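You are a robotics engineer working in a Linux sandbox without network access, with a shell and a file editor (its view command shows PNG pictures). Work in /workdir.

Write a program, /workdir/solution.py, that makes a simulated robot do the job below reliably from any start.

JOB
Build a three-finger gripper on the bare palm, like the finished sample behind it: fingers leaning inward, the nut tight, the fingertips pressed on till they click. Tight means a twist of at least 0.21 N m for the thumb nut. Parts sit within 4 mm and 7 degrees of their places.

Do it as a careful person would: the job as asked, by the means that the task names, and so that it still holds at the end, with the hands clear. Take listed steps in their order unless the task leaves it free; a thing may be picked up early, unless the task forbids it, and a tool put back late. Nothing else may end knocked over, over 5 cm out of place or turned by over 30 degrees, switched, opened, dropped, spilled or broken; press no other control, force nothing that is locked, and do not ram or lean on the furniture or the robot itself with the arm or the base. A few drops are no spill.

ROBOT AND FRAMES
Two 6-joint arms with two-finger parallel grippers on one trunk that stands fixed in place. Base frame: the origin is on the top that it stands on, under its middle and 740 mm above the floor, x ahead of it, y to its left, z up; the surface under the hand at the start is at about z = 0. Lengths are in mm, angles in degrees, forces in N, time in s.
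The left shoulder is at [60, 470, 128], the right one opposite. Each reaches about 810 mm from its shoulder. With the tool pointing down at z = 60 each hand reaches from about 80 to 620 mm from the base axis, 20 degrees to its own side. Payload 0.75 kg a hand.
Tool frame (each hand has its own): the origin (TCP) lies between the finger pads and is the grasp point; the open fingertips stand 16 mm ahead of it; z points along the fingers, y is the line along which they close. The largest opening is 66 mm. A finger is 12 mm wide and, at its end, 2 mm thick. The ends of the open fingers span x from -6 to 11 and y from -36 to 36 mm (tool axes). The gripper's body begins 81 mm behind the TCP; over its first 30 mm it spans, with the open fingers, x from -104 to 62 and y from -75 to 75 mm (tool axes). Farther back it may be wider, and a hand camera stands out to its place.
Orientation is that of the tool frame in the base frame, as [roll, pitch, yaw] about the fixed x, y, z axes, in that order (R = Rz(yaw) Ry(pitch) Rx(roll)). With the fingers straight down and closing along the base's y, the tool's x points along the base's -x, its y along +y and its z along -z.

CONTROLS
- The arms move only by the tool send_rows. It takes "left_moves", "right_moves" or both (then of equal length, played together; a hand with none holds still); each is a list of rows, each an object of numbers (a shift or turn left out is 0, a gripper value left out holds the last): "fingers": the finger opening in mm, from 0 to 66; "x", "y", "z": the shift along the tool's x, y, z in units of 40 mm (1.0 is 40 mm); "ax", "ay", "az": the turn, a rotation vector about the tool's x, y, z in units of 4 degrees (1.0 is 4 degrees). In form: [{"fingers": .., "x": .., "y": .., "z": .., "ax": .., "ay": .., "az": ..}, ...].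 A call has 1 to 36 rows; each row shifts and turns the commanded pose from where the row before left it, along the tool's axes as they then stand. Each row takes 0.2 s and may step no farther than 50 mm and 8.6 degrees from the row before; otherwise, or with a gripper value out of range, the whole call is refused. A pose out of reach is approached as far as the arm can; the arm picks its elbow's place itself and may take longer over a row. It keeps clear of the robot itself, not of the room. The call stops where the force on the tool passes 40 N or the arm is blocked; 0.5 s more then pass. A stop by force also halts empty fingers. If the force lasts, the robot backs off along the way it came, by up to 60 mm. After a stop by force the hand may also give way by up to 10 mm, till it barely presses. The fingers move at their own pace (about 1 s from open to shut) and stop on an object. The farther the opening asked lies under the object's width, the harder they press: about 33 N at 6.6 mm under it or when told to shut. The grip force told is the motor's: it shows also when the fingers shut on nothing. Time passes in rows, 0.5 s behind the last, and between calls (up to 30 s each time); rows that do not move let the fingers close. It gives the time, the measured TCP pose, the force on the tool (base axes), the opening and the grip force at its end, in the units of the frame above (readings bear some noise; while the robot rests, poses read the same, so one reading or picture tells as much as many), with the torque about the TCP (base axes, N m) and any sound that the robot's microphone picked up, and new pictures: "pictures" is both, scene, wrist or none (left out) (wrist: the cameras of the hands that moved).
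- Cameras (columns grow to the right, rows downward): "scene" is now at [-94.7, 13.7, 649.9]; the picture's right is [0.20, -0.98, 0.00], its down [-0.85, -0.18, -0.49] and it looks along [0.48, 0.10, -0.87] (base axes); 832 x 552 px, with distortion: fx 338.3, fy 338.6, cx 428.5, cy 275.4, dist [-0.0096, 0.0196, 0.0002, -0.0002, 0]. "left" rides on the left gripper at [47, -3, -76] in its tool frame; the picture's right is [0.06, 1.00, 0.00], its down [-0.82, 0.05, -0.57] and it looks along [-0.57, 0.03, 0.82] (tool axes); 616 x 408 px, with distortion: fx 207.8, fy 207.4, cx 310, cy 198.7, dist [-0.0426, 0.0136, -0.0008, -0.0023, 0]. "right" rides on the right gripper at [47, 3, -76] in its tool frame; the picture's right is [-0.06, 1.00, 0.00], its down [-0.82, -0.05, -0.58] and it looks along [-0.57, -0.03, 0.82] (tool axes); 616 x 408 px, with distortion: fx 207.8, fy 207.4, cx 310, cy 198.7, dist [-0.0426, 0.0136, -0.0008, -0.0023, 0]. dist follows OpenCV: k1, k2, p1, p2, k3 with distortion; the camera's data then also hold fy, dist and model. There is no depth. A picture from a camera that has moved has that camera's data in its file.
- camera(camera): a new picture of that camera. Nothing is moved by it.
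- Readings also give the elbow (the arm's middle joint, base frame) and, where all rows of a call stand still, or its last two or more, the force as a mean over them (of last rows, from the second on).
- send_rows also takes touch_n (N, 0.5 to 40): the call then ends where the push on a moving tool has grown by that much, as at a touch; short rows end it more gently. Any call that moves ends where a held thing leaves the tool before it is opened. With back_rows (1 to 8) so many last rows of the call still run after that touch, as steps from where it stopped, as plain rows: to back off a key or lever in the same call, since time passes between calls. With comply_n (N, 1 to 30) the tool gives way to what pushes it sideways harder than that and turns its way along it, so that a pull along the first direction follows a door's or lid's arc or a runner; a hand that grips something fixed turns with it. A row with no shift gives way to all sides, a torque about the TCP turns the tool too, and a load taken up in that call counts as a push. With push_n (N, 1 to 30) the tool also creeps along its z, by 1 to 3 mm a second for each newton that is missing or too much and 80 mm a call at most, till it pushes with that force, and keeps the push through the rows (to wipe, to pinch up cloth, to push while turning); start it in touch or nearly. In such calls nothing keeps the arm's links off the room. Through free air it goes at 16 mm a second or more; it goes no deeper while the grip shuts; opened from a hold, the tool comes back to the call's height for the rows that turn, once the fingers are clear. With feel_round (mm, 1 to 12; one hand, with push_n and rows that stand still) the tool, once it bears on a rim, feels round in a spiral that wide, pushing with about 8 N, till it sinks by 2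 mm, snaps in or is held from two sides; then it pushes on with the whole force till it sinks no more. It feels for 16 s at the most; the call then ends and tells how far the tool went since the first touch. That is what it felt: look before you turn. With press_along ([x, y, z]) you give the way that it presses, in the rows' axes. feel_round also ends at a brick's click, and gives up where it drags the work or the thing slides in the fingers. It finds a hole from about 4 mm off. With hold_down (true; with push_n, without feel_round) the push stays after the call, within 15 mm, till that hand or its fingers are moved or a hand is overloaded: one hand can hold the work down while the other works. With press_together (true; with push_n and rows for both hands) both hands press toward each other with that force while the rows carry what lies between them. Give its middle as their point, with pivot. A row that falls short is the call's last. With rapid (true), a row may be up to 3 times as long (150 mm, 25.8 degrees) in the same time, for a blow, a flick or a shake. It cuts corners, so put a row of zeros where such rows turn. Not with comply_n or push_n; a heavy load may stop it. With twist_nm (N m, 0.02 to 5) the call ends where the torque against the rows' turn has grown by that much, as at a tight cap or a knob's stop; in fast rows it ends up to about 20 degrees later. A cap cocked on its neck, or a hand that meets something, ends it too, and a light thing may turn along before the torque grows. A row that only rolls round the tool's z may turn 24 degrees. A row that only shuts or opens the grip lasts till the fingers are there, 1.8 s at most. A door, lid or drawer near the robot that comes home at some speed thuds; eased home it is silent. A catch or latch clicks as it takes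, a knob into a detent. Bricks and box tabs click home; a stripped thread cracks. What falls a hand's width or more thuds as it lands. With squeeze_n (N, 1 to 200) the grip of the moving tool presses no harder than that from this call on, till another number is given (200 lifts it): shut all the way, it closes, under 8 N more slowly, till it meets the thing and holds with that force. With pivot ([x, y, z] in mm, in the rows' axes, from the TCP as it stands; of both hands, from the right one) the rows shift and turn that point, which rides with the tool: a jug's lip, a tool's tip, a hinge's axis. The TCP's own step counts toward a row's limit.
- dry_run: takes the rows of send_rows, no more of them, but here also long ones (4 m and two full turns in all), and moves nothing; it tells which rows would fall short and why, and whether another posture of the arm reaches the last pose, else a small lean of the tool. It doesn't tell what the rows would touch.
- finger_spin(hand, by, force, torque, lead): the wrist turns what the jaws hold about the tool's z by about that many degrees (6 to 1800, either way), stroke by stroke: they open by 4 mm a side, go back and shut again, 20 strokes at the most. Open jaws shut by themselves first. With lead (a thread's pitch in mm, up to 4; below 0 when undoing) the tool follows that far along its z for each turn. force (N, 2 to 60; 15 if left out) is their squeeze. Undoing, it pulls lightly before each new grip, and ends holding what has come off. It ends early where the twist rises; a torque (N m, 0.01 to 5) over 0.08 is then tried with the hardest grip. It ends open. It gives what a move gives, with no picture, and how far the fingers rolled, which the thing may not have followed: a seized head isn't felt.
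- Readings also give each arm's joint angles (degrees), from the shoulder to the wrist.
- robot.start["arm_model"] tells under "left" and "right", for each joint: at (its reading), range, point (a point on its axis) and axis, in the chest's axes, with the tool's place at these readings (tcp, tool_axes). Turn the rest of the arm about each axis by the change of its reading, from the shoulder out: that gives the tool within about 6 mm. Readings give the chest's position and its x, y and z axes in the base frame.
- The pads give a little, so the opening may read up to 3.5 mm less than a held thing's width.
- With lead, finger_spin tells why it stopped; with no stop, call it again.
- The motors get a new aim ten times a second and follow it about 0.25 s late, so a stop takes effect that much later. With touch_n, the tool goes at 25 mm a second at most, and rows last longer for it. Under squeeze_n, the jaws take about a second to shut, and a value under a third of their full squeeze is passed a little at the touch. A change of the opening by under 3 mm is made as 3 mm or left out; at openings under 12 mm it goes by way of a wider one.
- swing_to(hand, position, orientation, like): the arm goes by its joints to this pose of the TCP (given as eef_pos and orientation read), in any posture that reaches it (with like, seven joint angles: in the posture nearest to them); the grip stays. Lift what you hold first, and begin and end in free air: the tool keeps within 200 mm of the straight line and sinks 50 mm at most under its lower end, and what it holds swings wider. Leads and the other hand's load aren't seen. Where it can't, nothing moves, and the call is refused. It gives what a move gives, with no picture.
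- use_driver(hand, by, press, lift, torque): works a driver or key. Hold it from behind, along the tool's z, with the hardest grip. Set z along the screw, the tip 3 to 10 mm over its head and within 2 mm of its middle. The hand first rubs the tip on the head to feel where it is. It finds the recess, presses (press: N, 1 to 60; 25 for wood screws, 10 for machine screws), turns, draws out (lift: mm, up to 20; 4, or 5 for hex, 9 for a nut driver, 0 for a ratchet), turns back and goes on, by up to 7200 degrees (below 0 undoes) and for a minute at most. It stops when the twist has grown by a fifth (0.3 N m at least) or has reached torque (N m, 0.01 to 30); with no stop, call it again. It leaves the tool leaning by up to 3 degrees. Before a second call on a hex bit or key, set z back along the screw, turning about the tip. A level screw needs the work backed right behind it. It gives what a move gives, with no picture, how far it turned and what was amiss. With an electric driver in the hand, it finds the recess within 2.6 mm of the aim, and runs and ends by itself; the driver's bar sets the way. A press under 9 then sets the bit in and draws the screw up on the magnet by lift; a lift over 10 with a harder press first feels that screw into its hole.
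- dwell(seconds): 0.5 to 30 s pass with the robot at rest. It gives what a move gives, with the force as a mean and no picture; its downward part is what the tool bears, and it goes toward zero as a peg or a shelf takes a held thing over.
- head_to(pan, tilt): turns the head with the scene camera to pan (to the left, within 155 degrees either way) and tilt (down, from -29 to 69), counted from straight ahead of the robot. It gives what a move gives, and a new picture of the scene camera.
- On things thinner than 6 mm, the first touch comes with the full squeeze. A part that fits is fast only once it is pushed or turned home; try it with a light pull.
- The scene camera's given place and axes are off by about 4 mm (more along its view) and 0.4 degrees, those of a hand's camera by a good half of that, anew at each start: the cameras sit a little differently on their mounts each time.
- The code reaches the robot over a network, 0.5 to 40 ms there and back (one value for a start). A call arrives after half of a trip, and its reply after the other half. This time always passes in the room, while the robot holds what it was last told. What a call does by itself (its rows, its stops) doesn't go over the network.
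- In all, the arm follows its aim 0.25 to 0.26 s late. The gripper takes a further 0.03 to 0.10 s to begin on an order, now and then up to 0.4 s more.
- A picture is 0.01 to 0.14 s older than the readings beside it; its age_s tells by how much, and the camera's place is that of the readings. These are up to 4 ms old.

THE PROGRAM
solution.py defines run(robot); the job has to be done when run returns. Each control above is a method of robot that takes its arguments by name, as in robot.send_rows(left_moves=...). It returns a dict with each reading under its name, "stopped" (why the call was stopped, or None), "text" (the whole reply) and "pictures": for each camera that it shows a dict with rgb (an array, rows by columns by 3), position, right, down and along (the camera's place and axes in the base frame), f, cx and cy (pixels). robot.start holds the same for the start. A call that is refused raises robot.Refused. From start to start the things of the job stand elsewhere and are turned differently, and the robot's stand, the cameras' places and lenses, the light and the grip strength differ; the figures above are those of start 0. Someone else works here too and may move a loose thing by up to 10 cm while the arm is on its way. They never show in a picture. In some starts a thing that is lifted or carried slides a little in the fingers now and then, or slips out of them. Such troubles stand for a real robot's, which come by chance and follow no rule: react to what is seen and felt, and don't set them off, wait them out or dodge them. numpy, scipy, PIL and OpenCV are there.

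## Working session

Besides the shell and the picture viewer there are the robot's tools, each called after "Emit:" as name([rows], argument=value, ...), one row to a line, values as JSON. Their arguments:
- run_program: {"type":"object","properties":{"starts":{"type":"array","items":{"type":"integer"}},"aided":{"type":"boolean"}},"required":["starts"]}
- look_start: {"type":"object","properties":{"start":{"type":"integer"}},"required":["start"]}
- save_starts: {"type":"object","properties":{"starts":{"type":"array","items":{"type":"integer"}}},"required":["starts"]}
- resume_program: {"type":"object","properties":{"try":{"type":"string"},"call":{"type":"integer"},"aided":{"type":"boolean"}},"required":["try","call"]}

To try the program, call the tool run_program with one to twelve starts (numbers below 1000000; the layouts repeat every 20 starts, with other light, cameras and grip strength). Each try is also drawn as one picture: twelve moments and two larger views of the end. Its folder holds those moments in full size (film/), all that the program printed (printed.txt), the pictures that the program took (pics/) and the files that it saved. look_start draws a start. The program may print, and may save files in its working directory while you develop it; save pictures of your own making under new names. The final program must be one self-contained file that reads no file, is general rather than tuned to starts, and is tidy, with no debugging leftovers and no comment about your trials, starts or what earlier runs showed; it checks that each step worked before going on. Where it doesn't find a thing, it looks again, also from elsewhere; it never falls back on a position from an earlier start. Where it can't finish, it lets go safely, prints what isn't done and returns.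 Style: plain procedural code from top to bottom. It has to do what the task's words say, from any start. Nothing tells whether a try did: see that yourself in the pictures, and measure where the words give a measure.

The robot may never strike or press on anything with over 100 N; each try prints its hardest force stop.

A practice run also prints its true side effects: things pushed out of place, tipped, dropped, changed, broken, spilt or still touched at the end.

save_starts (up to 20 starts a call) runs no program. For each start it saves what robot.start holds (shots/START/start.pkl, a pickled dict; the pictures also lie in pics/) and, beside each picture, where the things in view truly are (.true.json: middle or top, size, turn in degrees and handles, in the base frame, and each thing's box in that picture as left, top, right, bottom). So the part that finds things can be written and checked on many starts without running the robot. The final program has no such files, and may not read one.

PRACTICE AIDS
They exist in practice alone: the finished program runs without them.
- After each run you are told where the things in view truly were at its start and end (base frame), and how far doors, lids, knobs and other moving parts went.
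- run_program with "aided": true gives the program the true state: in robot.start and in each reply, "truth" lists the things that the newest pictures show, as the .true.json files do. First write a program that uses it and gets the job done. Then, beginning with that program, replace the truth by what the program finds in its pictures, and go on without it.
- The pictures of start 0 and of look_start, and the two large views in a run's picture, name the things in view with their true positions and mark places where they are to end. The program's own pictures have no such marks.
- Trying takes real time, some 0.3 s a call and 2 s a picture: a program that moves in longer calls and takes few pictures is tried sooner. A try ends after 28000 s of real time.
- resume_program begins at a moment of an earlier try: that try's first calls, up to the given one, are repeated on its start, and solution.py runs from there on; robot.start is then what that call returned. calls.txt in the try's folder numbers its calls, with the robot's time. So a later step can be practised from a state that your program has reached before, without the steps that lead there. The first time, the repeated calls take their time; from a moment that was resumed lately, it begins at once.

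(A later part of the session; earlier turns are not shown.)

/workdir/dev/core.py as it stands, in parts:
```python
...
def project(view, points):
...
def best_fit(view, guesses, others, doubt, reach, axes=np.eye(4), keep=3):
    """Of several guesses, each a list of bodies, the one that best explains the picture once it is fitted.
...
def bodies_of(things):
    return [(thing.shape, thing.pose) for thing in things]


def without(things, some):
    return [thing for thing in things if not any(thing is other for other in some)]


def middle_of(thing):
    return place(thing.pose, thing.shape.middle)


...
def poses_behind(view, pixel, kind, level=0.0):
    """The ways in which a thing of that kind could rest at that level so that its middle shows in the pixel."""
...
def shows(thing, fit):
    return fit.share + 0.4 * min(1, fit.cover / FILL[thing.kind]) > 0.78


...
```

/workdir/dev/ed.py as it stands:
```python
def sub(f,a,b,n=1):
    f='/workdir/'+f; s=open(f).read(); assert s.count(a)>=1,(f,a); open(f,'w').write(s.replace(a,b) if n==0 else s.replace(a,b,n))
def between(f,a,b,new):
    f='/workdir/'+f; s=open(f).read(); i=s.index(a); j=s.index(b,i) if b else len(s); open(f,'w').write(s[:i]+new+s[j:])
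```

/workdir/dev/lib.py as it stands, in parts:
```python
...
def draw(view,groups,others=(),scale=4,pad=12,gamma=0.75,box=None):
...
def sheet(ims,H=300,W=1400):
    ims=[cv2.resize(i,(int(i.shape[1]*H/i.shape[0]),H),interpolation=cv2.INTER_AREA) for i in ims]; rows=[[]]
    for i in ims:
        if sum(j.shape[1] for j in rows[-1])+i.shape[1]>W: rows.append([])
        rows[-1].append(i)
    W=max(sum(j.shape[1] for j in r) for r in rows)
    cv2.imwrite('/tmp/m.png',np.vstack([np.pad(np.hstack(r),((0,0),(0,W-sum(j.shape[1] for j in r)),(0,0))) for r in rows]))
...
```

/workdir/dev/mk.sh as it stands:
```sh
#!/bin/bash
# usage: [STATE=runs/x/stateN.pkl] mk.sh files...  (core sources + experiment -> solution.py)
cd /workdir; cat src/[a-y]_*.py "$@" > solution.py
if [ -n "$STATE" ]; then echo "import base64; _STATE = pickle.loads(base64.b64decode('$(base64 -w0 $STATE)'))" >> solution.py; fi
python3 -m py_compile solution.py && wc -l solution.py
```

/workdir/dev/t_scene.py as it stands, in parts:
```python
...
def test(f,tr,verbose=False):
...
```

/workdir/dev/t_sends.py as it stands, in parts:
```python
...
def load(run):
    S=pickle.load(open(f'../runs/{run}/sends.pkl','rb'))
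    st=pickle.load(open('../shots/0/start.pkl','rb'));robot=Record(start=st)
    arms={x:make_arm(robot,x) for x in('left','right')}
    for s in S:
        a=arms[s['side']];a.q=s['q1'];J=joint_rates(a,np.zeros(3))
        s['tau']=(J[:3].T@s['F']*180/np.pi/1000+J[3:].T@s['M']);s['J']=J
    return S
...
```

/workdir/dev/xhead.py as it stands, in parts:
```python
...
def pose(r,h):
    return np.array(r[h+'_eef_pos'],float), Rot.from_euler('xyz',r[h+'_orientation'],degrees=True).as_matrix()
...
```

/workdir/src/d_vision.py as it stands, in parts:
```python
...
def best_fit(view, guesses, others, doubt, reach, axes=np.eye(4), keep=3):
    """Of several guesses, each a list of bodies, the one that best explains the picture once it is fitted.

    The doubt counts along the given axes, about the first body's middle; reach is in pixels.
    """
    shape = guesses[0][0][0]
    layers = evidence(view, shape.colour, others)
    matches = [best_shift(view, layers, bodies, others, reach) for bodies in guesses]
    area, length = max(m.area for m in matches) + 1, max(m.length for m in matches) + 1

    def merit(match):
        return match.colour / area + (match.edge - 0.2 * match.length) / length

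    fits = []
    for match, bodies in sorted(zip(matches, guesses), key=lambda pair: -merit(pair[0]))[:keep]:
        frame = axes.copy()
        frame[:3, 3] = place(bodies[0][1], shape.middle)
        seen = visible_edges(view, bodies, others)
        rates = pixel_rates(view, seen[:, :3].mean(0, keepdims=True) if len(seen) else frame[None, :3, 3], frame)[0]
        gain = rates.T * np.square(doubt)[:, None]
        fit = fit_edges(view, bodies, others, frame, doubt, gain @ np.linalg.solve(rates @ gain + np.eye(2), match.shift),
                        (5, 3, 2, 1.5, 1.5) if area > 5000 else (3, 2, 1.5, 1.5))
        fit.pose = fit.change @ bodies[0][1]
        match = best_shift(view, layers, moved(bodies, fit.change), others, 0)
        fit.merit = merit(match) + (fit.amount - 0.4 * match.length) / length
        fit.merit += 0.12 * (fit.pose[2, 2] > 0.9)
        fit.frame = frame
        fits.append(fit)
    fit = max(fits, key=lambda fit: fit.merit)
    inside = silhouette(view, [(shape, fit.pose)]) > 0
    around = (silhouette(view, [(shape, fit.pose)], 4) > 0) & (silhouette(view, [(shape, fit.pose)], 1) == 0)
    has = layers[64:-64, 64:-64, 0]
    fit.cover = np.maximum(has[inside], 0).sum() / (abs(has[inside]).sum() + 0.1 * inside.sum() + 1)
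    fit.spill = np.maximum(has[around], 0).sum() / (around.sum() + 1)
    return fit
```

```bash
cd /workdir/dev; export OMP_NUM_THREADS=1 OPENBLAS_NUM_THREADS=1; cat > t1.py <<'EOF'
from lib import *
import t_scene
ims=[]
for f in [x for x in open('/tmp/list.txt').read().split() if any('start%d/'%n in x for n in (110,130,112,101))]:
    v,things=t_scene.test(f,json.load(open(f'../shots/{int(f.split("start")[1].split("/")[0])%20}/pics/000_scene.true.json'))['things'])
    t=[t for t in things if t.kind=='nut'][0]; px=project(v,middle_of(t)); o=bodies_of(without(things,[t]))
    P=poses_behind(v,px,'nut')
    for g in (P[:1],P[1:2],P[2:]):
        fit=best_fit(v,[[(t.shape,p)] for p in g],o,(15,15,.5,.3,.3,12),6,keep=5); print('  share %.2f amt %.1f cover %.2f spill %.2f merit %.2f'%(fit.share,fit.amount,fit.cover,fit.spill,fit.merit))
        ims.append(draw(v,[[(t.shape,fit.pose)]],scale=220,pad=6))
sheet(ims,220)
EOF
python3 t1.py
```

```text
runs/017_start101/pics/005_scene.png 2.7s 
  share 0.82 amt 24.8 cover 0.80 spill 0.00 merit 1.73
  share 0.65 amt 27.2 cover 0.79 spill 0.00 merit 1.32
  share 0.75 amt 30.2 cover 0.82 spill 0.00 merit 1.39
runs/017_start110/pics/006_scene.png 2.8s nut !!18/0/90
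  share 0.82 amt 20.1 cover 0.72 spill 0.00 merit 1.46
  share 0.70 amt 23.9 cover 0.73 spill 0.00 merit 1.14
  share 0.80 amt 27.3 cover 0.73 spill 0.00 merit 1.27
runs/017_start112/pics/005_scene.png 2.5s 
  share 0.92 amt 31.5 cover 0.81 spill 0.00 merit 1.80
  share 0.62 amt 29.5 cover 0.81 spill 0.00 merit 1.27
  share 0.60 amt 27.1 cover 0.86 spill 0.00 merit 1.27
runs/022_start130/pics/005_scene.png 3.3s 
  share 0.80 amt 22.2 cover 0.70 spill 0.00 merit 1.49
  share 0.63 amt 24.8 cover 0.70 spill 0.00 merit 1.13
  share 0.73 amt 28.0 cover 0.70 spill 0.00 merit 1.13
```

View /tmp/m.png

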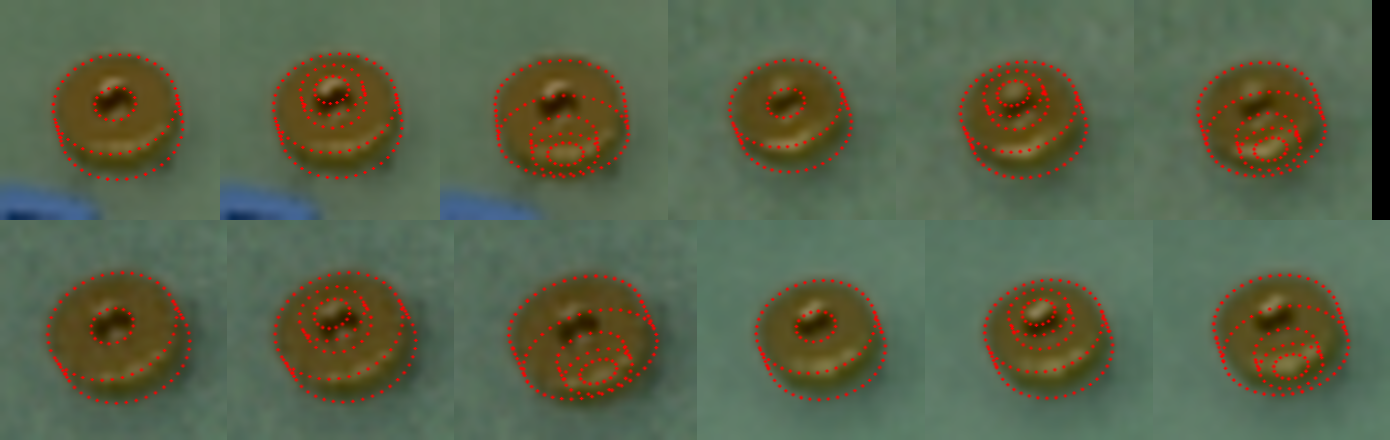

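```bash
cd /workdir; cat > /tmp/e1.py <<'EOF'
from ed import *
D='src/d_vision.py'
sub(D,'''    def merit(match):
        return match.colour / area + (match.edge - 0.2 * match.length) / length
''','''    def merit(match, pose):
        upright = (pose[2, 2] > 0.9) * (0.25 if area < 800 else 0.12)
        return match.colour / area + (match.edge - 0.2 * match.length) / length + upright
''')
sub(D,'key=lambda pair: -merit(pair[0]))[:keep]','key=lambda pair: -merit(pair[0], pair[1][0][1]))[:keep]')
sub(D,'''        fit.merit = merit(match) + (fit.amount - 0.4 * match.length) / length
        fit.merit += 0.12 * (fit.pose[2, 2] > 0.9)
        fit.frame = frame
''','''        fit.merit = merit(match, fit.pose) + (fit.amount - 0.4 * match.length) / length
''')
sub(D,'''    The doubt counts along the given axes, about the first body's middle; reach is in pixels.
''','''    The doubt counts along the given axes, about the first body's middle; reach is in pixels.
    An upright guess is favoured, the more so the smaller it shows.
''')
EOF
PYTHONPATH=dev python3 /tmp/e1.py; grep -n "\.frame" src/*.py dev/x_trace.py; dev/core.sh; dev/mk.sh dev/x_trace.py dev/x_drop.py; cd dev; export OMP_NUM_THREADS=1 OPENBLAS_NUM_THREADS=1; timeout 550 python3 t_scene.py $(cat /tmp/list.txt) | sed 's#runs/##; s#/pics/.*png##' | grep "!!\|MISS"
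```

```text
2096 solution.py
016_start6 3.2s finger !!56/0/90
020_start126 3.4s finger !!59/1/90
```

Emit:
run_program(starts=[140,141,142,143,144,145,148,149,150,153])

```text
start 140: the program ran to its end; ended at 1111 s after 642 calls; force stops 0; side effects: none; picture: runs/023_start140/film.png
truly, at the start (base frame, mm): gripper palm middle [280.0, -63.0, 48.0], turned -68.0 degrees; clamp plate middle [207.0, 264.0, 11.0], turned 74.0 degrees; knuckle middle [124.0, 85.0, 19.0], turned -113.0 degrees; gripper finger middle [452.0, -229.0, 55.0], turned -67.0 degrees; knuckle middle [424.0, -93.0, 19.0], turned -142.0 degrees; gripper finger middle [474.0, -280.0, 55.0], turned -67.0 degrees; knuckle middle [437.0, 77.0, 19.0], turned -81.0 degrees; gripper finger middle [496.0, -330.0, 55.0], turned -67.0 degrees; thumb nut middle [348.0, 185.0, 8.0], turned -125.0 degrees; rubber fingertip middle [330.0, -201.0, 14.0], turned -76.0 degrees; rubber fingertip middle [319.0, -298.0, 14.0], turned 113.0 degrees; rubber fingertip middle [190.0, -228.0, 14.0], turned -124.0 degrees; finger holder middle [475.0, -283.0, 12.0], turned -67.0 degrees
truly, at the end (base frame, mm): gripper palm middle [280.0, -65.0, 48.0], turned -69.0 degrees; clamp plate middle [279.0, -65.0, 69.0], turned 84.0 degrees; knuckle middle [249.0, -40.0, 65.0], turned 141.0 degrees; gripper finger middle [278.0, -78.0, 107.0], turned 83.0 degrees; knuckle middle [273.0, -105.0, 65.0], turned -99.0 degrees; gripper finger middle [473.0, -280.0, 55.0], turned -66.0 degrees; knuckle middle [317.0, -51.0, 65.0], turned 21.0 degrees; gripper finger middle [495.0, -331.0, 55.0], turned -66.0 degrees; thumb nut middle [280.0, -65.0, 87.0], turned -163.0 degrees; rubber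 fingertip middle [332.0, -199.0, 14.0], turned -76.0 degrees; rubber fingertip middle [319.0, -298.0, 14.0], turned 113.0 degrees; rubber fingertip middle [190.0, -228.0, 14.0], turned -124.0 degrees; finger holder middle [474.0, -284.0, 12.0], turned -66.0 degrees; safety goggles middle [640.0, -590.0, 37.0], turned -77.0 degrees; calculator middle [640.0, 490.0, 10.0], turned -91.0 degrees
Trouble: test drop of the knuckle
Trouble: the knuckle is not where it was seen
Trouble: test drop of the plate
Trouble: test drop of the finger
Trouble: the finger is not where it was seen
Trouble: the finger is not where it was seen
Trouble: the finger is not where it was seen
Trouble: the finger is not where it was seen
Trouble: the finger does not sit in its seat
Trouble: the finger is not where it was seen
Trouble: the finger is not where it was seen
Trouble: the finger is not where it was seen
Trouble: the finger is not where it was seen
Trouble: the finger is not where it was seen
Trouble: the finger is not where it was seen
Trouble: the finger is not where it was seen
Trouble: the finger is not where it was seen
Trouble: the finger is not where it was seen
Trouble: the finger is not where it was seen
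Trouble: the finger is not where it was seen
Trouble: the finger is not where it was seen
Not done: finger (0 of 3 done), tip (0 of 3 done)

start 141: the program ran to its end; ended at 943 s after 613 calls; force stops 0; side effects: none; picture: runs/023_start141/film.png
truly, at the start (base frame, mm): gripper palm middle [241.0, -92.0, 48.0], turned 120.0 degrees; clamp plate middle [455.0, -58.0, 11.0], turned -71.0 degrees; knuckle middle [344.0, 163.0, 19.0], turned -106.0 degrees; gripper finger middle [334.0, -241.0, 55.0], turned -69.0 degrees; knuckle middle [433.0, 30.0, 19.0], turned 96.0 degrees; gripper finger middle [354.0, -293.0, 55.0], turned -69.0 degrees; knuckle middle [91.0, 102.0, 19.0], turned 15.0 degrees; gripper finger middle [373.0, -344.0, 55.0], turned -69.0 degrees; thumb nut middle [396.0, 144.0, 8.0], turned -7.0 degrees; rubber fingertip middle [176.0, -236.0, 14.0], turned -77.0 degrees; rubber fingertip middle [196.0, -346.0, 14.0], turned -103.0 degrees; rubber fingertip middle [133.0, -321.0, 14.0], turned -84.0 degrees; finger holder middle [355.0, -296.0, 12.0], turned -69.0 degrees
truly, at the end (base frame, mm): gripper palm middle [241.0, -92.0, 48.0], turned 120.0 degrees; clamp plate middle [240.0, -92.0, 69.0], turned -56.0 degrees; knuckle middle [206.0, -112.0, 65.0], turned -150.0 degrees; gripper finger middle [279.0, -115.0, 115.0], turned -29.0 degrees; knuckle middle [241.0, -52.0, 65.0], turned 90.0 degrees; gripper finger middle [202.0, -114.0, 115.0], turned -150.0 degrees; knuckle middle [275.0, -112.0, 65.0], turned -30.0 degrees; gripper finger middle [241.0, -47.0, 115.0], turned 90.0 degrees; thumb nut middle [241.0, -92.0, 87.0], turned 21.0 degrees; rubber fingertip middle [210.0, -110.0, 168.0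], turned 114.0 degrees; rubber fingertip middle [272.0, -111.0, 168.0], turned -90.0 degrees; rubber fingertip middle [241.0, -56.0, 168.0], turned -55.0 degrees; finger holder middle [351.0, -297.0, 12.0], turned -69.0 degrees; safety goggles middle [640.0, -640.0, 37.0], turned -77.0 degrees; calculator middle [640.0, 440.0, 10.0], turned -91.0 degrees
Trouble: test drop of the knuckle
Trouble: the left arm stopped in row 6 (left hand): the held thing left the tool; the commanded pose is now the measured one
Trouble: test drop of the nut
Trouble: test drop of the finger
Trouble: test drop of the tip
Trouble: the tip is not where it was seen
The gripper is built.

start 142: the program ran to its end; ended at 949 s after 620 calls; force stops 0; side effects: none; picture: runs/023_start142/film.png
truly, at the start (base frame, mm): gripper palm middle [269.0, -64.0, 48.0], turned -94.0 degrees; clamp plate middle [436.0, 101.0, 11.0], turned 141.0 degrees; knuckle middle [429.0, 182.0, 19.0], turned -47.0 degrees; gripper finger middle [489.0, -68.0, 55.0], turned -87.0 degrees; knuckle middle [388.0, 9.0, 19.0], turned -123.0 degrees; gripper finger middle [492.0, -123.0, 55.0], turned -87.0 degrees; knuckle middle [268.0, 321.0, 19.0], turned -96.0 degrees; gripper finger middle [495.0, -178.0, 55.0], turned -87.0 degrees; thumb nut middle [329.0, 127.0, 8.0], turned -44.0 degrees; rubber fingertip middle [134.0, -132.0, 14.0], turned 37.0 degrees; rubber fingertip middle [201.0, -240.0, 14.0], turned 15.0 degrees; rubber fingertip middle [137.0, -274.0, 14.0], turned -90.0 degrees; finger holder middle [492.0, -126.0, 12.0], turned -87.0 degrees
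truly, at the end (base frame, mm): gripper palm middle [269.0, -65.0, 48.0], turned -94.0 degrees; clamp plate middle [268.0, -64.0, 69.0], turned -169.0 degrees; knuckle middle [309.0, -68.0, 65.0], turned -4.0 degrees; gripper finger middle [249.0, -25.0, 115.0], turned 115.0 degrees; knuckle middle [246.0, -99.0, 65.0], turned -124.0 degrees; gripper finger middle [244.0, -103.0, 115.0], turned -124.0 degrees; knuckle middle [251.0, -29.0, 65.0], turned 116.0 degrees; gripper finger middle [313.0, -69.0, 115.0], turned -3.0 degrees; thumb nut middle [269.0, -65.0, 87.0], turned 8.0 degrees; rubber fingertip middle [248.0, -96.0, 168.0], turned 19.0 degrees; rubber fingertip middle [305.0, -68.0, 168.0], turned 25.0 degrees; rubber fingertip middle [253.0, -33.0, 168.0], turned -109.0 degrees; safety goggles middle [640.0, -540.0, 37.0], turned -77.0 degrees
Trouble: test drop of the knuckle
Trouble: test drop of the plate
Trouble: test drop of the nut
Trouble: test drop of the finger
The gripper is built.

start 143: the program ran to its end; ended at 1322 s after 794 calls; force stops 0; side effects: none; picture: runs/023_start143/film.png
truly, at the start (base frame, mm): gripper palm middle [278.0, -44.0, 48.0], turned 151.0 degrees; clamp plate middle [305.0, 119.0, 11.0], turned -151.0 degrees; knuckle middle [432.0, 97.0, 19.0], turned 28.0 degrees; gripper finger middle [390.0, -191.0, 55.0], turned -76.0 degrees; knuckle middle [444.0, 19.0, 19.0], turned 25.0 degrees; gripper finger middle [403.0, -245.0, 55.0], turned -76.0 degrees; knuckle middle [341.0, 335.0, 19.0], turned -72.0 degrees; gripper finger middle [416.0, -298.0, 55.0], turned -76.0 degrees; thumb nut middle [213.0, 122.0, 8.0], turned 84.0 degrees; rubber fingertip middle [142.0, -103.0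, 14.0], turned -67.0 degrees; rubber fingertip middle [274.0, -207.0, 14.0], turned -107.0 degrees; rubber fingertip middle [104.0, -301.0, 14.0], turned -65.0 degrees; finger holder middle [404.0, -248.0, 12.0], turned -76.0 degrees
truly, at the end (base frame, mm): gripper palm middle [281.0, -53.0, 48.0], turned 143.0 degrees; clamp plate middle [281.0, -53.0, 69.0], turned 158.0 degrees; knuckle middle [265.0, -15.0, 65.0], turned 113.0 degrees; gripper finger middle [254.0, -89.0, 115.0], turned -127.0 degrees; knuckle middle [320.0, -58.0, 65.0], turned -7.0 degrees; gripper finger middle [324.0, -59.0, 115.0], turned -7.0 degrees; knuckle middle [256.0, -85.0, 65.0], turned -127.0 degrees; gripper finger middle [263.0, -11.0, 115.0], turned 113.0 degrees; thumb nut middle [281.0, -53.0, 87.0], turned -45.0 degrees; rubber fingertip middle [266.0, -19.0, 168.0], turned -153.0 degrees; rubber fingertip middle [259.0, -82.0, 168.0], turned -100.0 degrees; rubber fingertip middle [316.0, -58.0, 168.0], turned -71.0 degrees; safety goggles middle [590.0, -540.0, 37.0], turned -77.0 degrees; finger holder middle [402.0, -249.0, 12.0], turned -77.0 degrees; calculator middle [590.0, 540.0, 10.0], turned -91.0 degrees
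Trouble: test drop of the knuckle
Trouble: test drop of the nut
Trouble: the nut is not where it was seen
Trouble: the nut does not sit in its seat
Trouble: the nut is not on the stud
Trouble: the nut is not where it was seen
Trouble: test drop of the finger
Trouble: test drop of the tip
Trouble: the tip had to be pushed clear
The gripper is built.

start 144: the program ran to its end; ended at 887 s after 540 calls; force stops 0; side effects: none; picture: runs/023_start144/film.png
truly, at the start (base frame, mm): gripper palm middle [162.0, -58.0, 48.0], turned -171.0 degrees; clamp plate middle [387.0, -45.0, 11.0], turned 26.0 degrees; knuckle middle [298.0, -136.0, 19.0], turned -172.0 degrees; gripper finger middle [363.0, -229.0, 55.0], turned -112.0 degrees; knuckle middle [118.0, 220.0, 19.0], turned 83.0 degrees; gripper finger middle [342.0, -280.0, 55.0], turned -112.0 degrees; knuckle middle [357.0, 229.0, 19.0], turned -2.0 degrees; gripper finger middle [321.0, -331.0, 55.0], turned -112.0 degrees; thumb nut middle [264.0, 116.0, 8.0], turned -85.0 degrees; rubber fingertip middle [32.0, -103.0, 14.0], turned -10.0 degrees; rubber fingertip middle [100.0, -180.0, 14.0], turned -1.0 degrees; rubber fingertip middle [90.0, -241.0, 14.0], turned -127.0 degrees; finger holder middle [341.0, -283.0, 12.0], turned -112.0 degrees
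truly, at the end (base frame, mm): gripper palm middle [162.0, -59.0, 48.0], turned -172.0 degrees; clamp plate middle [161.0, -58.0, 69.0], turned 52.0 degrees; knuckle middle [125.0, -43.0, 65.0], turned 157.0 degrees; gripper finger middle [168.0, -103.0, 115.0], turned -82.0 degrees; knuckle middle [168.0, -99.0, 65.0], turned -82.0 degrees; gripper finger middle [197.0, -31.0, 115.0], turned 37.0 degrees; knuckle middle [194.0, -33.0, 65.0], turned 38.0 degrees; gripper finger middle [120.0, -41.0, 115.0], turned 157.0 degrees; thumb nut middle [162.0, -59.0, 87.0], turned -117.0 degrees; rubber fingertip middle [190.0, -36.0, 168.0], turned 66.0 degrees; rubber fingertip middle [167.0, -95.0, 168.0], turned 17.0 degrees; rubber fingertip middle [128.0, -44.0, 168.0], turned -119.0 degrees; finger holder middle [340.0, -283.0, 12.0], turned -112.0 degrees; safety goggles middle [540.0, -590.0, 37.0], turned -77.0 degrees; calculator middle [540.0, 490.0, 10.0], turned -91.0 degrees
Trouble: the finger is not where it was seen
Trouble: test drop of the finger
Trouble: the finger is not where it was seen
Trouble: the finger is not where it was seen
Trouble: test drop of the tip
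The gripper is built.

start 145: the program ran to its end; ended at 1347 s after 732 calls; force stops 0; side effects: none; picture: runs/023_start145/film.png
truly, at the start (base frame, mm): gripper palm middle [349.0, -89.0, 48.0], turned -71.0 degrees; clamp plate middle [391.0, 120.0, 11.0], turned 6.0 degrees; knuckle middle [432.0, 230.0, 19.0], turned -119.0 degrees; gripper finger middle [378.0, -247.0, 55.0], turned -88.0 degrees; knuckle middle [245.0, 48.0, 19.0], turned 120.0 degrees; gripper finger middle [381.0, -302.0, 55.0], turned -88.0 degrees; knuckle middle [496.0, 236.0, 19.0], turned 135.0 degrees; gripper finger middle [383.0, -357.0, 55.0], turned -88.0 degrees; thumb nut middle [465.0, 160.0, 8.0], turned -75.0 degrees; rubber fingertip middle [156.0, -156.0, 14.0], turned -112.0 degrees; rubber fingertip middle [147.0, -215.0, 14.0], turned 132.0 degrees; rubber fingertip middle [154.0, -301.0, 14.0], turned -78.0 degrees; finger holder middle [381.0, -305.0, 12.0], turned -88.0 degrees
truly, at the end (base frame, mm): gripper palm middle [348.0, -89.0, 48.0], turned -71.0 degrees; clamp plate middle [347.0, -89.0, 69.0], turned -20.0 degrees; knuckle middle [386.0, -76.0, 65.0], turned 20.0 degrees; gripper finger middle [339.0, -133.0, 115.0], turned -101.0 degrees; knuckle middle [318.0, -63.0, 65.0], turned 140.0 degrees; gripper finger middle [314.0, -60.0, 115.0], turned 140.0 degrees; knuckle middle [340.0, -129.0, 65.0], turned -101.0 degrees; gripper finger middle [391.0, -74.0, 115.0], turned 20.0 degrees; thumb nut middle [348.0, -89.0, 87.0], turned -64.0 degrees; rubber fingertip middle [341.0, -125.0, 169.0], turned -107.0 degrees; rubber fingertip middle [381.0, -78.0, 168.0], turned 18.0 degrees; rubber fingertip middle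 [321.0, -65.0, 168.0], turned -86.0 degrees; finger holder middle [379.0, -306.0, 12.0], turned -87.0 degrees; safety goggles middle [640.0, -590.0, 37.0], turned -77.0 degrees; calculator middle [640.0, 490.0, 10.0], turned -91.0 degrees
Trouble: test drop of the knuckle
Trouble: test drop of the plate
Trouble: test drop of the nut
Trouble: the right arm has no clear way
Trouble: test drop of the finger
Trouble: the jaws shut to 0 mm on the finger
Trouble: the finger is not where it was seen
Trouble: the finger is not where it was seen
Trouble: the finger is not where it was seen
Trouble: the finger is not where it was seen
Trouble: the finger had to be pushed clear
The gripper is built.

start 148: the program ran to its end; ended at 1373 s after 803 calls; force stops 0; side effects: none; picture: runs/023_start148/film.png
truly, at the start (base frame, mm): gripper palm middle [260.0, 52.0, 48.0], turned 80.0 degrees; clamp plate middle [298.0, 186.0, 11.0], turned -4.0 degrees; knuckle middle [193.0, 181.0, 19.0], turned 75.0 degrees; gripper finger middle [422.0, -73.0, 55.0], turned -87.0 degrees; knuckle middle [237.0, -83.0, 19.0], turned -100.0 degrees; gripper finger middle [424.0, -128.0, 55.0], turned -87.0 degrees; knuckle middle [215.0, 330.0, 19.0], turned -88.0 degrees; gripper finger middle [427.0, -182.0, 55.0], turned -87.0 degrees; thumb nut middle [281.0, 322.0, 8.0], turned -98.0 degrees; rubber fingertip middle [269.0, -161.0, 14.0], turned -110.0 degrees; rubber fingertip middle [322.0, -198.0, 14.0], turned -56.0 degrees; rubber fingertip middle [112.0, -166.0, 14.0], turned -81.0 degrees; finger holder middle [424.0, -131.0, 12.0], turned -87.0 degrees
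truly, at the end (base frame, mm): gripper palm middle [260.0, 52.0, 48.0], turned 80.0 degrees; clamp plate middle [260.0, 52.0, 69.0], turned 1.0 degrees; knuckle middle [287.0, 83.0, 65.0], turned 50.0 degrees; gripper finger middle [275.0, 10.0, 115.0], turned -70.0 degrees; knuckle middle [221.0, 59.0, 65.0], turned 170.0 degrees; gripper finger middle [289.0, 86.0, 115.0], turned 48.0 degrees; knuckle middle [273.0, 14.0, 65.0], turned -70.0 degrees; gripper finger middle [217.0, 60.0, 115.0], turned 170.0 degrees; thumb nut middle [260.0, 52.0, 87.0], turned 105.0 degrees; rubber fingertip middle [284.0, 80.0, 168.0], turned 11.0 degrees; rubber fingertip middle [225.0, 59.0, 168.0], turned -21.0 degrees; rubber fingertip middle [272.0, 18.0, 168.0], turned 178.0 degrees; safety goggles middle [590.0, -540.0, 37.0], turned -77.0 degrees; calculator middle [590.0, 540.0, 10.0], turned -91.0 degrees; finger holder middle [423.0, -132.0, 12.0], turned -88.0 degrees
Trouble: test drop of the knuckle
Trouble: the knuckle is not where it was seen
Trouble: the knuckle had to be pushed clear
Trouble: test drop of the nut
Trouble: test drop of the finger
Trouble: test drop of the tip
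The gripper is built.

start 149: the program ran to its end; ended at 1354 s after 917 calls; force stops 0; side effects: none; picture: runs/023_start149/film.png
truly, at the start (base frame, mm): gripper palm middle [262.0, -126.0, 48.0], turned -122.0 degrees; clamp plate middle [154.0, 42.0, 11.0], turned 28.0 degrees; knuckle middle [281.0, 72.0, 19.0], turned -24.0 degrees; gripper finger middle [303.0, -279.0, 55.0], turned -78.0 degrees; knuckle middle [134.0, 166.0, 19.0], turned -142.0 degrees; gripper finger middle [315.0, -333.0, 55.0], turned -78.0 degrees; knuckle middle [341.0, 223.0, 19.0], turned -121.0 degrees; gripper finger middle [326.0, -387.0, 55.0], turned -78.0 degrees; thumb nut middle [323.0, 165.0, 8.0], turned -8.0 degrees; rubber fingertip middle [119.0, -144.0, 14.0], turned 158.0 degrees; rubber fingertip middle [220.0, -324.0, 14.0], turned -76.0 degrees; rubber fingertip middle [137.0, -284.0, 14.0], turned -85.0 degrees; finger holder middle [315.0, -336.0, 12.0], turned -78.0 degrees
truly, at the end (base frame, mm): gripper palm middle [261.0, -122.0, 48.0], turned -119.0 degrees; clamp plate middle [261.0, -122.0, 69.0], turned 16.0 degrees; knuckle middle [297.0, -142.0, 65.0], turned -29.0 degrees; gripper finger middle [223.0, -145.0, 115.0], turned -149.0 degrees; knuckle middle [227.0, -142.0, 65.0], turned -149.0 degrees; gripper finger middle [301.0, -144.0, 115.0], turned -28.0 degrees; knuckle middle [261.0, -82.0, 65.0], turned 89.0 degrees; gripper finger middle [261.0, -77.0, 115.0], turned 88.0 degrees; thumb nut middle [261.0, -122.0, 87.0], turned -14.0 degrees; rubber fingertip middle [261.0, -86.0, 168.0], turned 170.0 degrees; rubber fingertip middle [230.0, -140.0, 168.0], turned -92.0 degrees; rubber fingertip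 middle [293.0, -140.0, 168.0], turned -84.0 degrees; finger holder middle [314.0, -337.0, 12.0], turned -78.0 degrees; safety goggles middle [590.0, -640.0, 37.0], turned -77.0 degrees; calculator middle [590.0, 440.0, 10.0], turned -91.0 degrees
Trouble: test drop of the nut
Trouble: test drop of the finger
Trouble: the finger does not go in
Trouble: the finger does not go in
Trouble: test drop of the tip
Trouble: the tip is not where it was seen
Trouble: the tip is not where it was seen
Trouble: the tip is not where it was seen
The gripper is built.

start 150: the program ran to its end; ended at 1052 s after 657 calls; force stops 1, the hardest at 58 N; side effects: none; picture: runs/023_start150/film.png
truly, at the start (base frame, mm): gripper palm middle [279.0, -46.0, 48.0], turned -45.0 degrees; clamp plate middle [229.0, 285.0, 11.0], turned 28.0 degrees; knuckle middle [404.0, -187.0, 19.0], turned 82.0 degrees; gripper finger middle [347.0, -292.0, 55.0], turned -89.0 degrees; knuckle middle [445.0, 59.0, 19.0], turned -100.0 degrees; gripper finger middle [348.0, -346.0, 55.0], turned -89.0 degrees; knuckle middle [283.0, 124.0, 19.0], turned 26.0 degrees; gripper finger middle [348.0, -401.0, 55.0], turned -89.0 degrees; thumb nut middle [452.0, 240.0, 8.0], turned 39.0 degrees; rubber fingertip middle [206.0, -264.0, 14.0], turned 174.0 degrees; rubber fingertip middle [147.0, -322.0, 14.0], turned -43.0 degrees; rubber fingertip middle [269.0, -314.0, 14.0], turned -151.0 degrees; finger holder middle [348.0, -350.0, 12.0], turned -89.0 degrees
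truly, at the end (base frame, mm): gripper palm middle [279.0, -47.0, 48.0], turned -45.0 degrees; clamp plate middle [279.0, -46.0, 69.0], turned -30.0 degrees; knuckle middle [240.0, -37.0, 65.0], turned 165.0 degrees; gripper finger middle [290.0, -91.0, 115.0], turned -76.0 degrees; knuckle middle [289.0, -86.0, 65.0], turned -75.0 degrees; gripper finger middle [310.0, -16.0, 115.0], turned 45.0 degrees; knuckle middle [307.0, -19.0, 65.0], turned 45.0 degrees; gripper finger middle [236.0, -36.0, 115.0], turned 165.0 degrees; thumb nut middle [279.0, -47.0, 87.0], turned -4.0 degrees; rubber fingertip middle [287.0, -83.0, 168.0], turned 144.0 degrees; rubber fingertip middle [304.0, -22.0, 168.0], turned 63.0 degrees; rubber fingertip middle [244.0, -38.0, 168.0], turned -122.0 degrees; finger holder middle [347.0, -350.0, 12.0], turned -89.0 degrees; calculator middle [640.0, 440.0, 10.0], turned -91.0 degrees; safety goggles middle [640.0, -640.0, 37.0], turned -77.0 degrees
Trouble: the palm is not where it was seen
Trouble: test drop of the knuckle
Trouble: test drop of the nut
Trouble: test drop of the finger
Trouble: the finger is not where it was seen
Trouble: the finger is not where it was seen
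Trouble: the finger is not where it was seen
Trouble: the right arm stopped in row 19 (right hand): the force on the tool passed its limit at 58 N (the readings are from after the stop); the commanded pose is now the measured one
The gripper is built.

start 153: the program ran to its end; ended at 716 s after 495 calls; force stops 0; side effects: none; picture: runs/023_start153/film.png
truly, at the start (base frame, mm): gripper palm middle [362.0, -106.0, 48.0], turned 160.0 degrees; clamp plate middle [49.0, 162.0, 11.0], turned 72.0 degrees; knuckle middle [184.0, -120.0, 19.0], turned -140.0 degrees; gripper finger middle [315.0, -247.0, 55.0], turned -73.0 degrees; knuckle middle [295.0, 117.0, 19.0], turned 112.0 degrees; gripper finger middle [331.0, -300.0, 55.0], turned -73.0 degrees; knuckle middle [170.0, 188.0, 19.0], turned 14.0 degrees; gripper finger middle [348.0, -352.0, 55.0], turned -73.0 degrees; thumb nut middle [371.0, 186.0, 8.0], turned -89.0 degrees; rubber fingertip middle [233.0, -227.0, 14.0], turned -77.0 degrees; rubber fingertip middle [127.0, -293.0, 14.0], turned -89.0 degrees; rubber fingertip middle [232.0, -290.0, 14.0], turned 0.0 degrees; finger holder middle [332.0, -303.0, 12.0], turned -73.0 degrees
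truly, at the end (base frame, mm): gripper palm middle [360.0, -108.0, 48.0], turned 159.0 degrees; clamp plate middle [360.0, -108.0, 69.0], turned 39.0 degrees; knuckle middle [345.0, -145.0, 65.0], turned -111.0 degrees; gripper finger middle [344.0, -150.0, 115.0], turned -111.0 degrees; knuckle middle [334.0, -76.0, 65.0], turned 129.0 degrees; gripper finger middle [331.0, -73.0, 115.0], turned 129.0 degrees; knuckle middle [400.0, -101.0, 65.0], turned 9.0 degrees; gripper finger middle [404.0, -100.0, 115.0], turned 10.0 degrees; thumb nut middle [360.0, -108.0, 87.0], turned -72.0 degrees; rubber fingertip middle [336.0, -80.0, 168.0], turned -86.0 degrees; rubber fingertip middle [396.0, -101.0, 168.0], turned -79.0 degrees; rubber fingertip middle [347.0, -142.0, 168.0], turned 24.0 degrees; finger holder middle [331.0, -304.0, 12.0], turned -73.0 degrees; safety goggles middle [590.0, -640.0, 37.0], turned -77.0 degrees; calculator middle [590.0, 440.0, 10.0], turned -91.0 degrees
Trouble: test drop of the tip
The gripper is built.
```

```bash
cd /workdir; ls; wc -l src/*; cat dev/mk.sh; ls runs | tail -15
```

```text
__pycache__
dev
pics
runs
shots
solution.py
src
start0
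   70 src/a_base.py
  152 src/b_shapes.py
  178 src/c_arm.py
  237 src/d_vision.py
  171 src/e_search.py
   98 src/f_paths.py
  198 src/g_look.py
   28 src/g_seats.py
  173 src/h_grasps.py
  196 src/i_handle.py
  275 src/j_mount.py
  167 src/k_job.py
 1943 total
#!/bin/bash
# usage: [STATE=runs/x/stateN.pkl] mk.sh files...  (core sources + experiment -> solution.py)
cd /workdir; cat src/[a-y]_*.py "$@" > solution.py
if [ -n "$STATE" ]; then echo "import base64; _STATE = pickle.loads(base64.b64decode('$(base64 -w0 $STATE)'))" >> solution.py; fi
python3 -m py_compile solution.py && wc -l solution.py
022_start128
022_start130
022_start131
022_start132
022_start133
023_start140
023_start141
023_start142
023_start143
023_start144
023_start145
023_start148
023_start149
023_start150
023_start153
```

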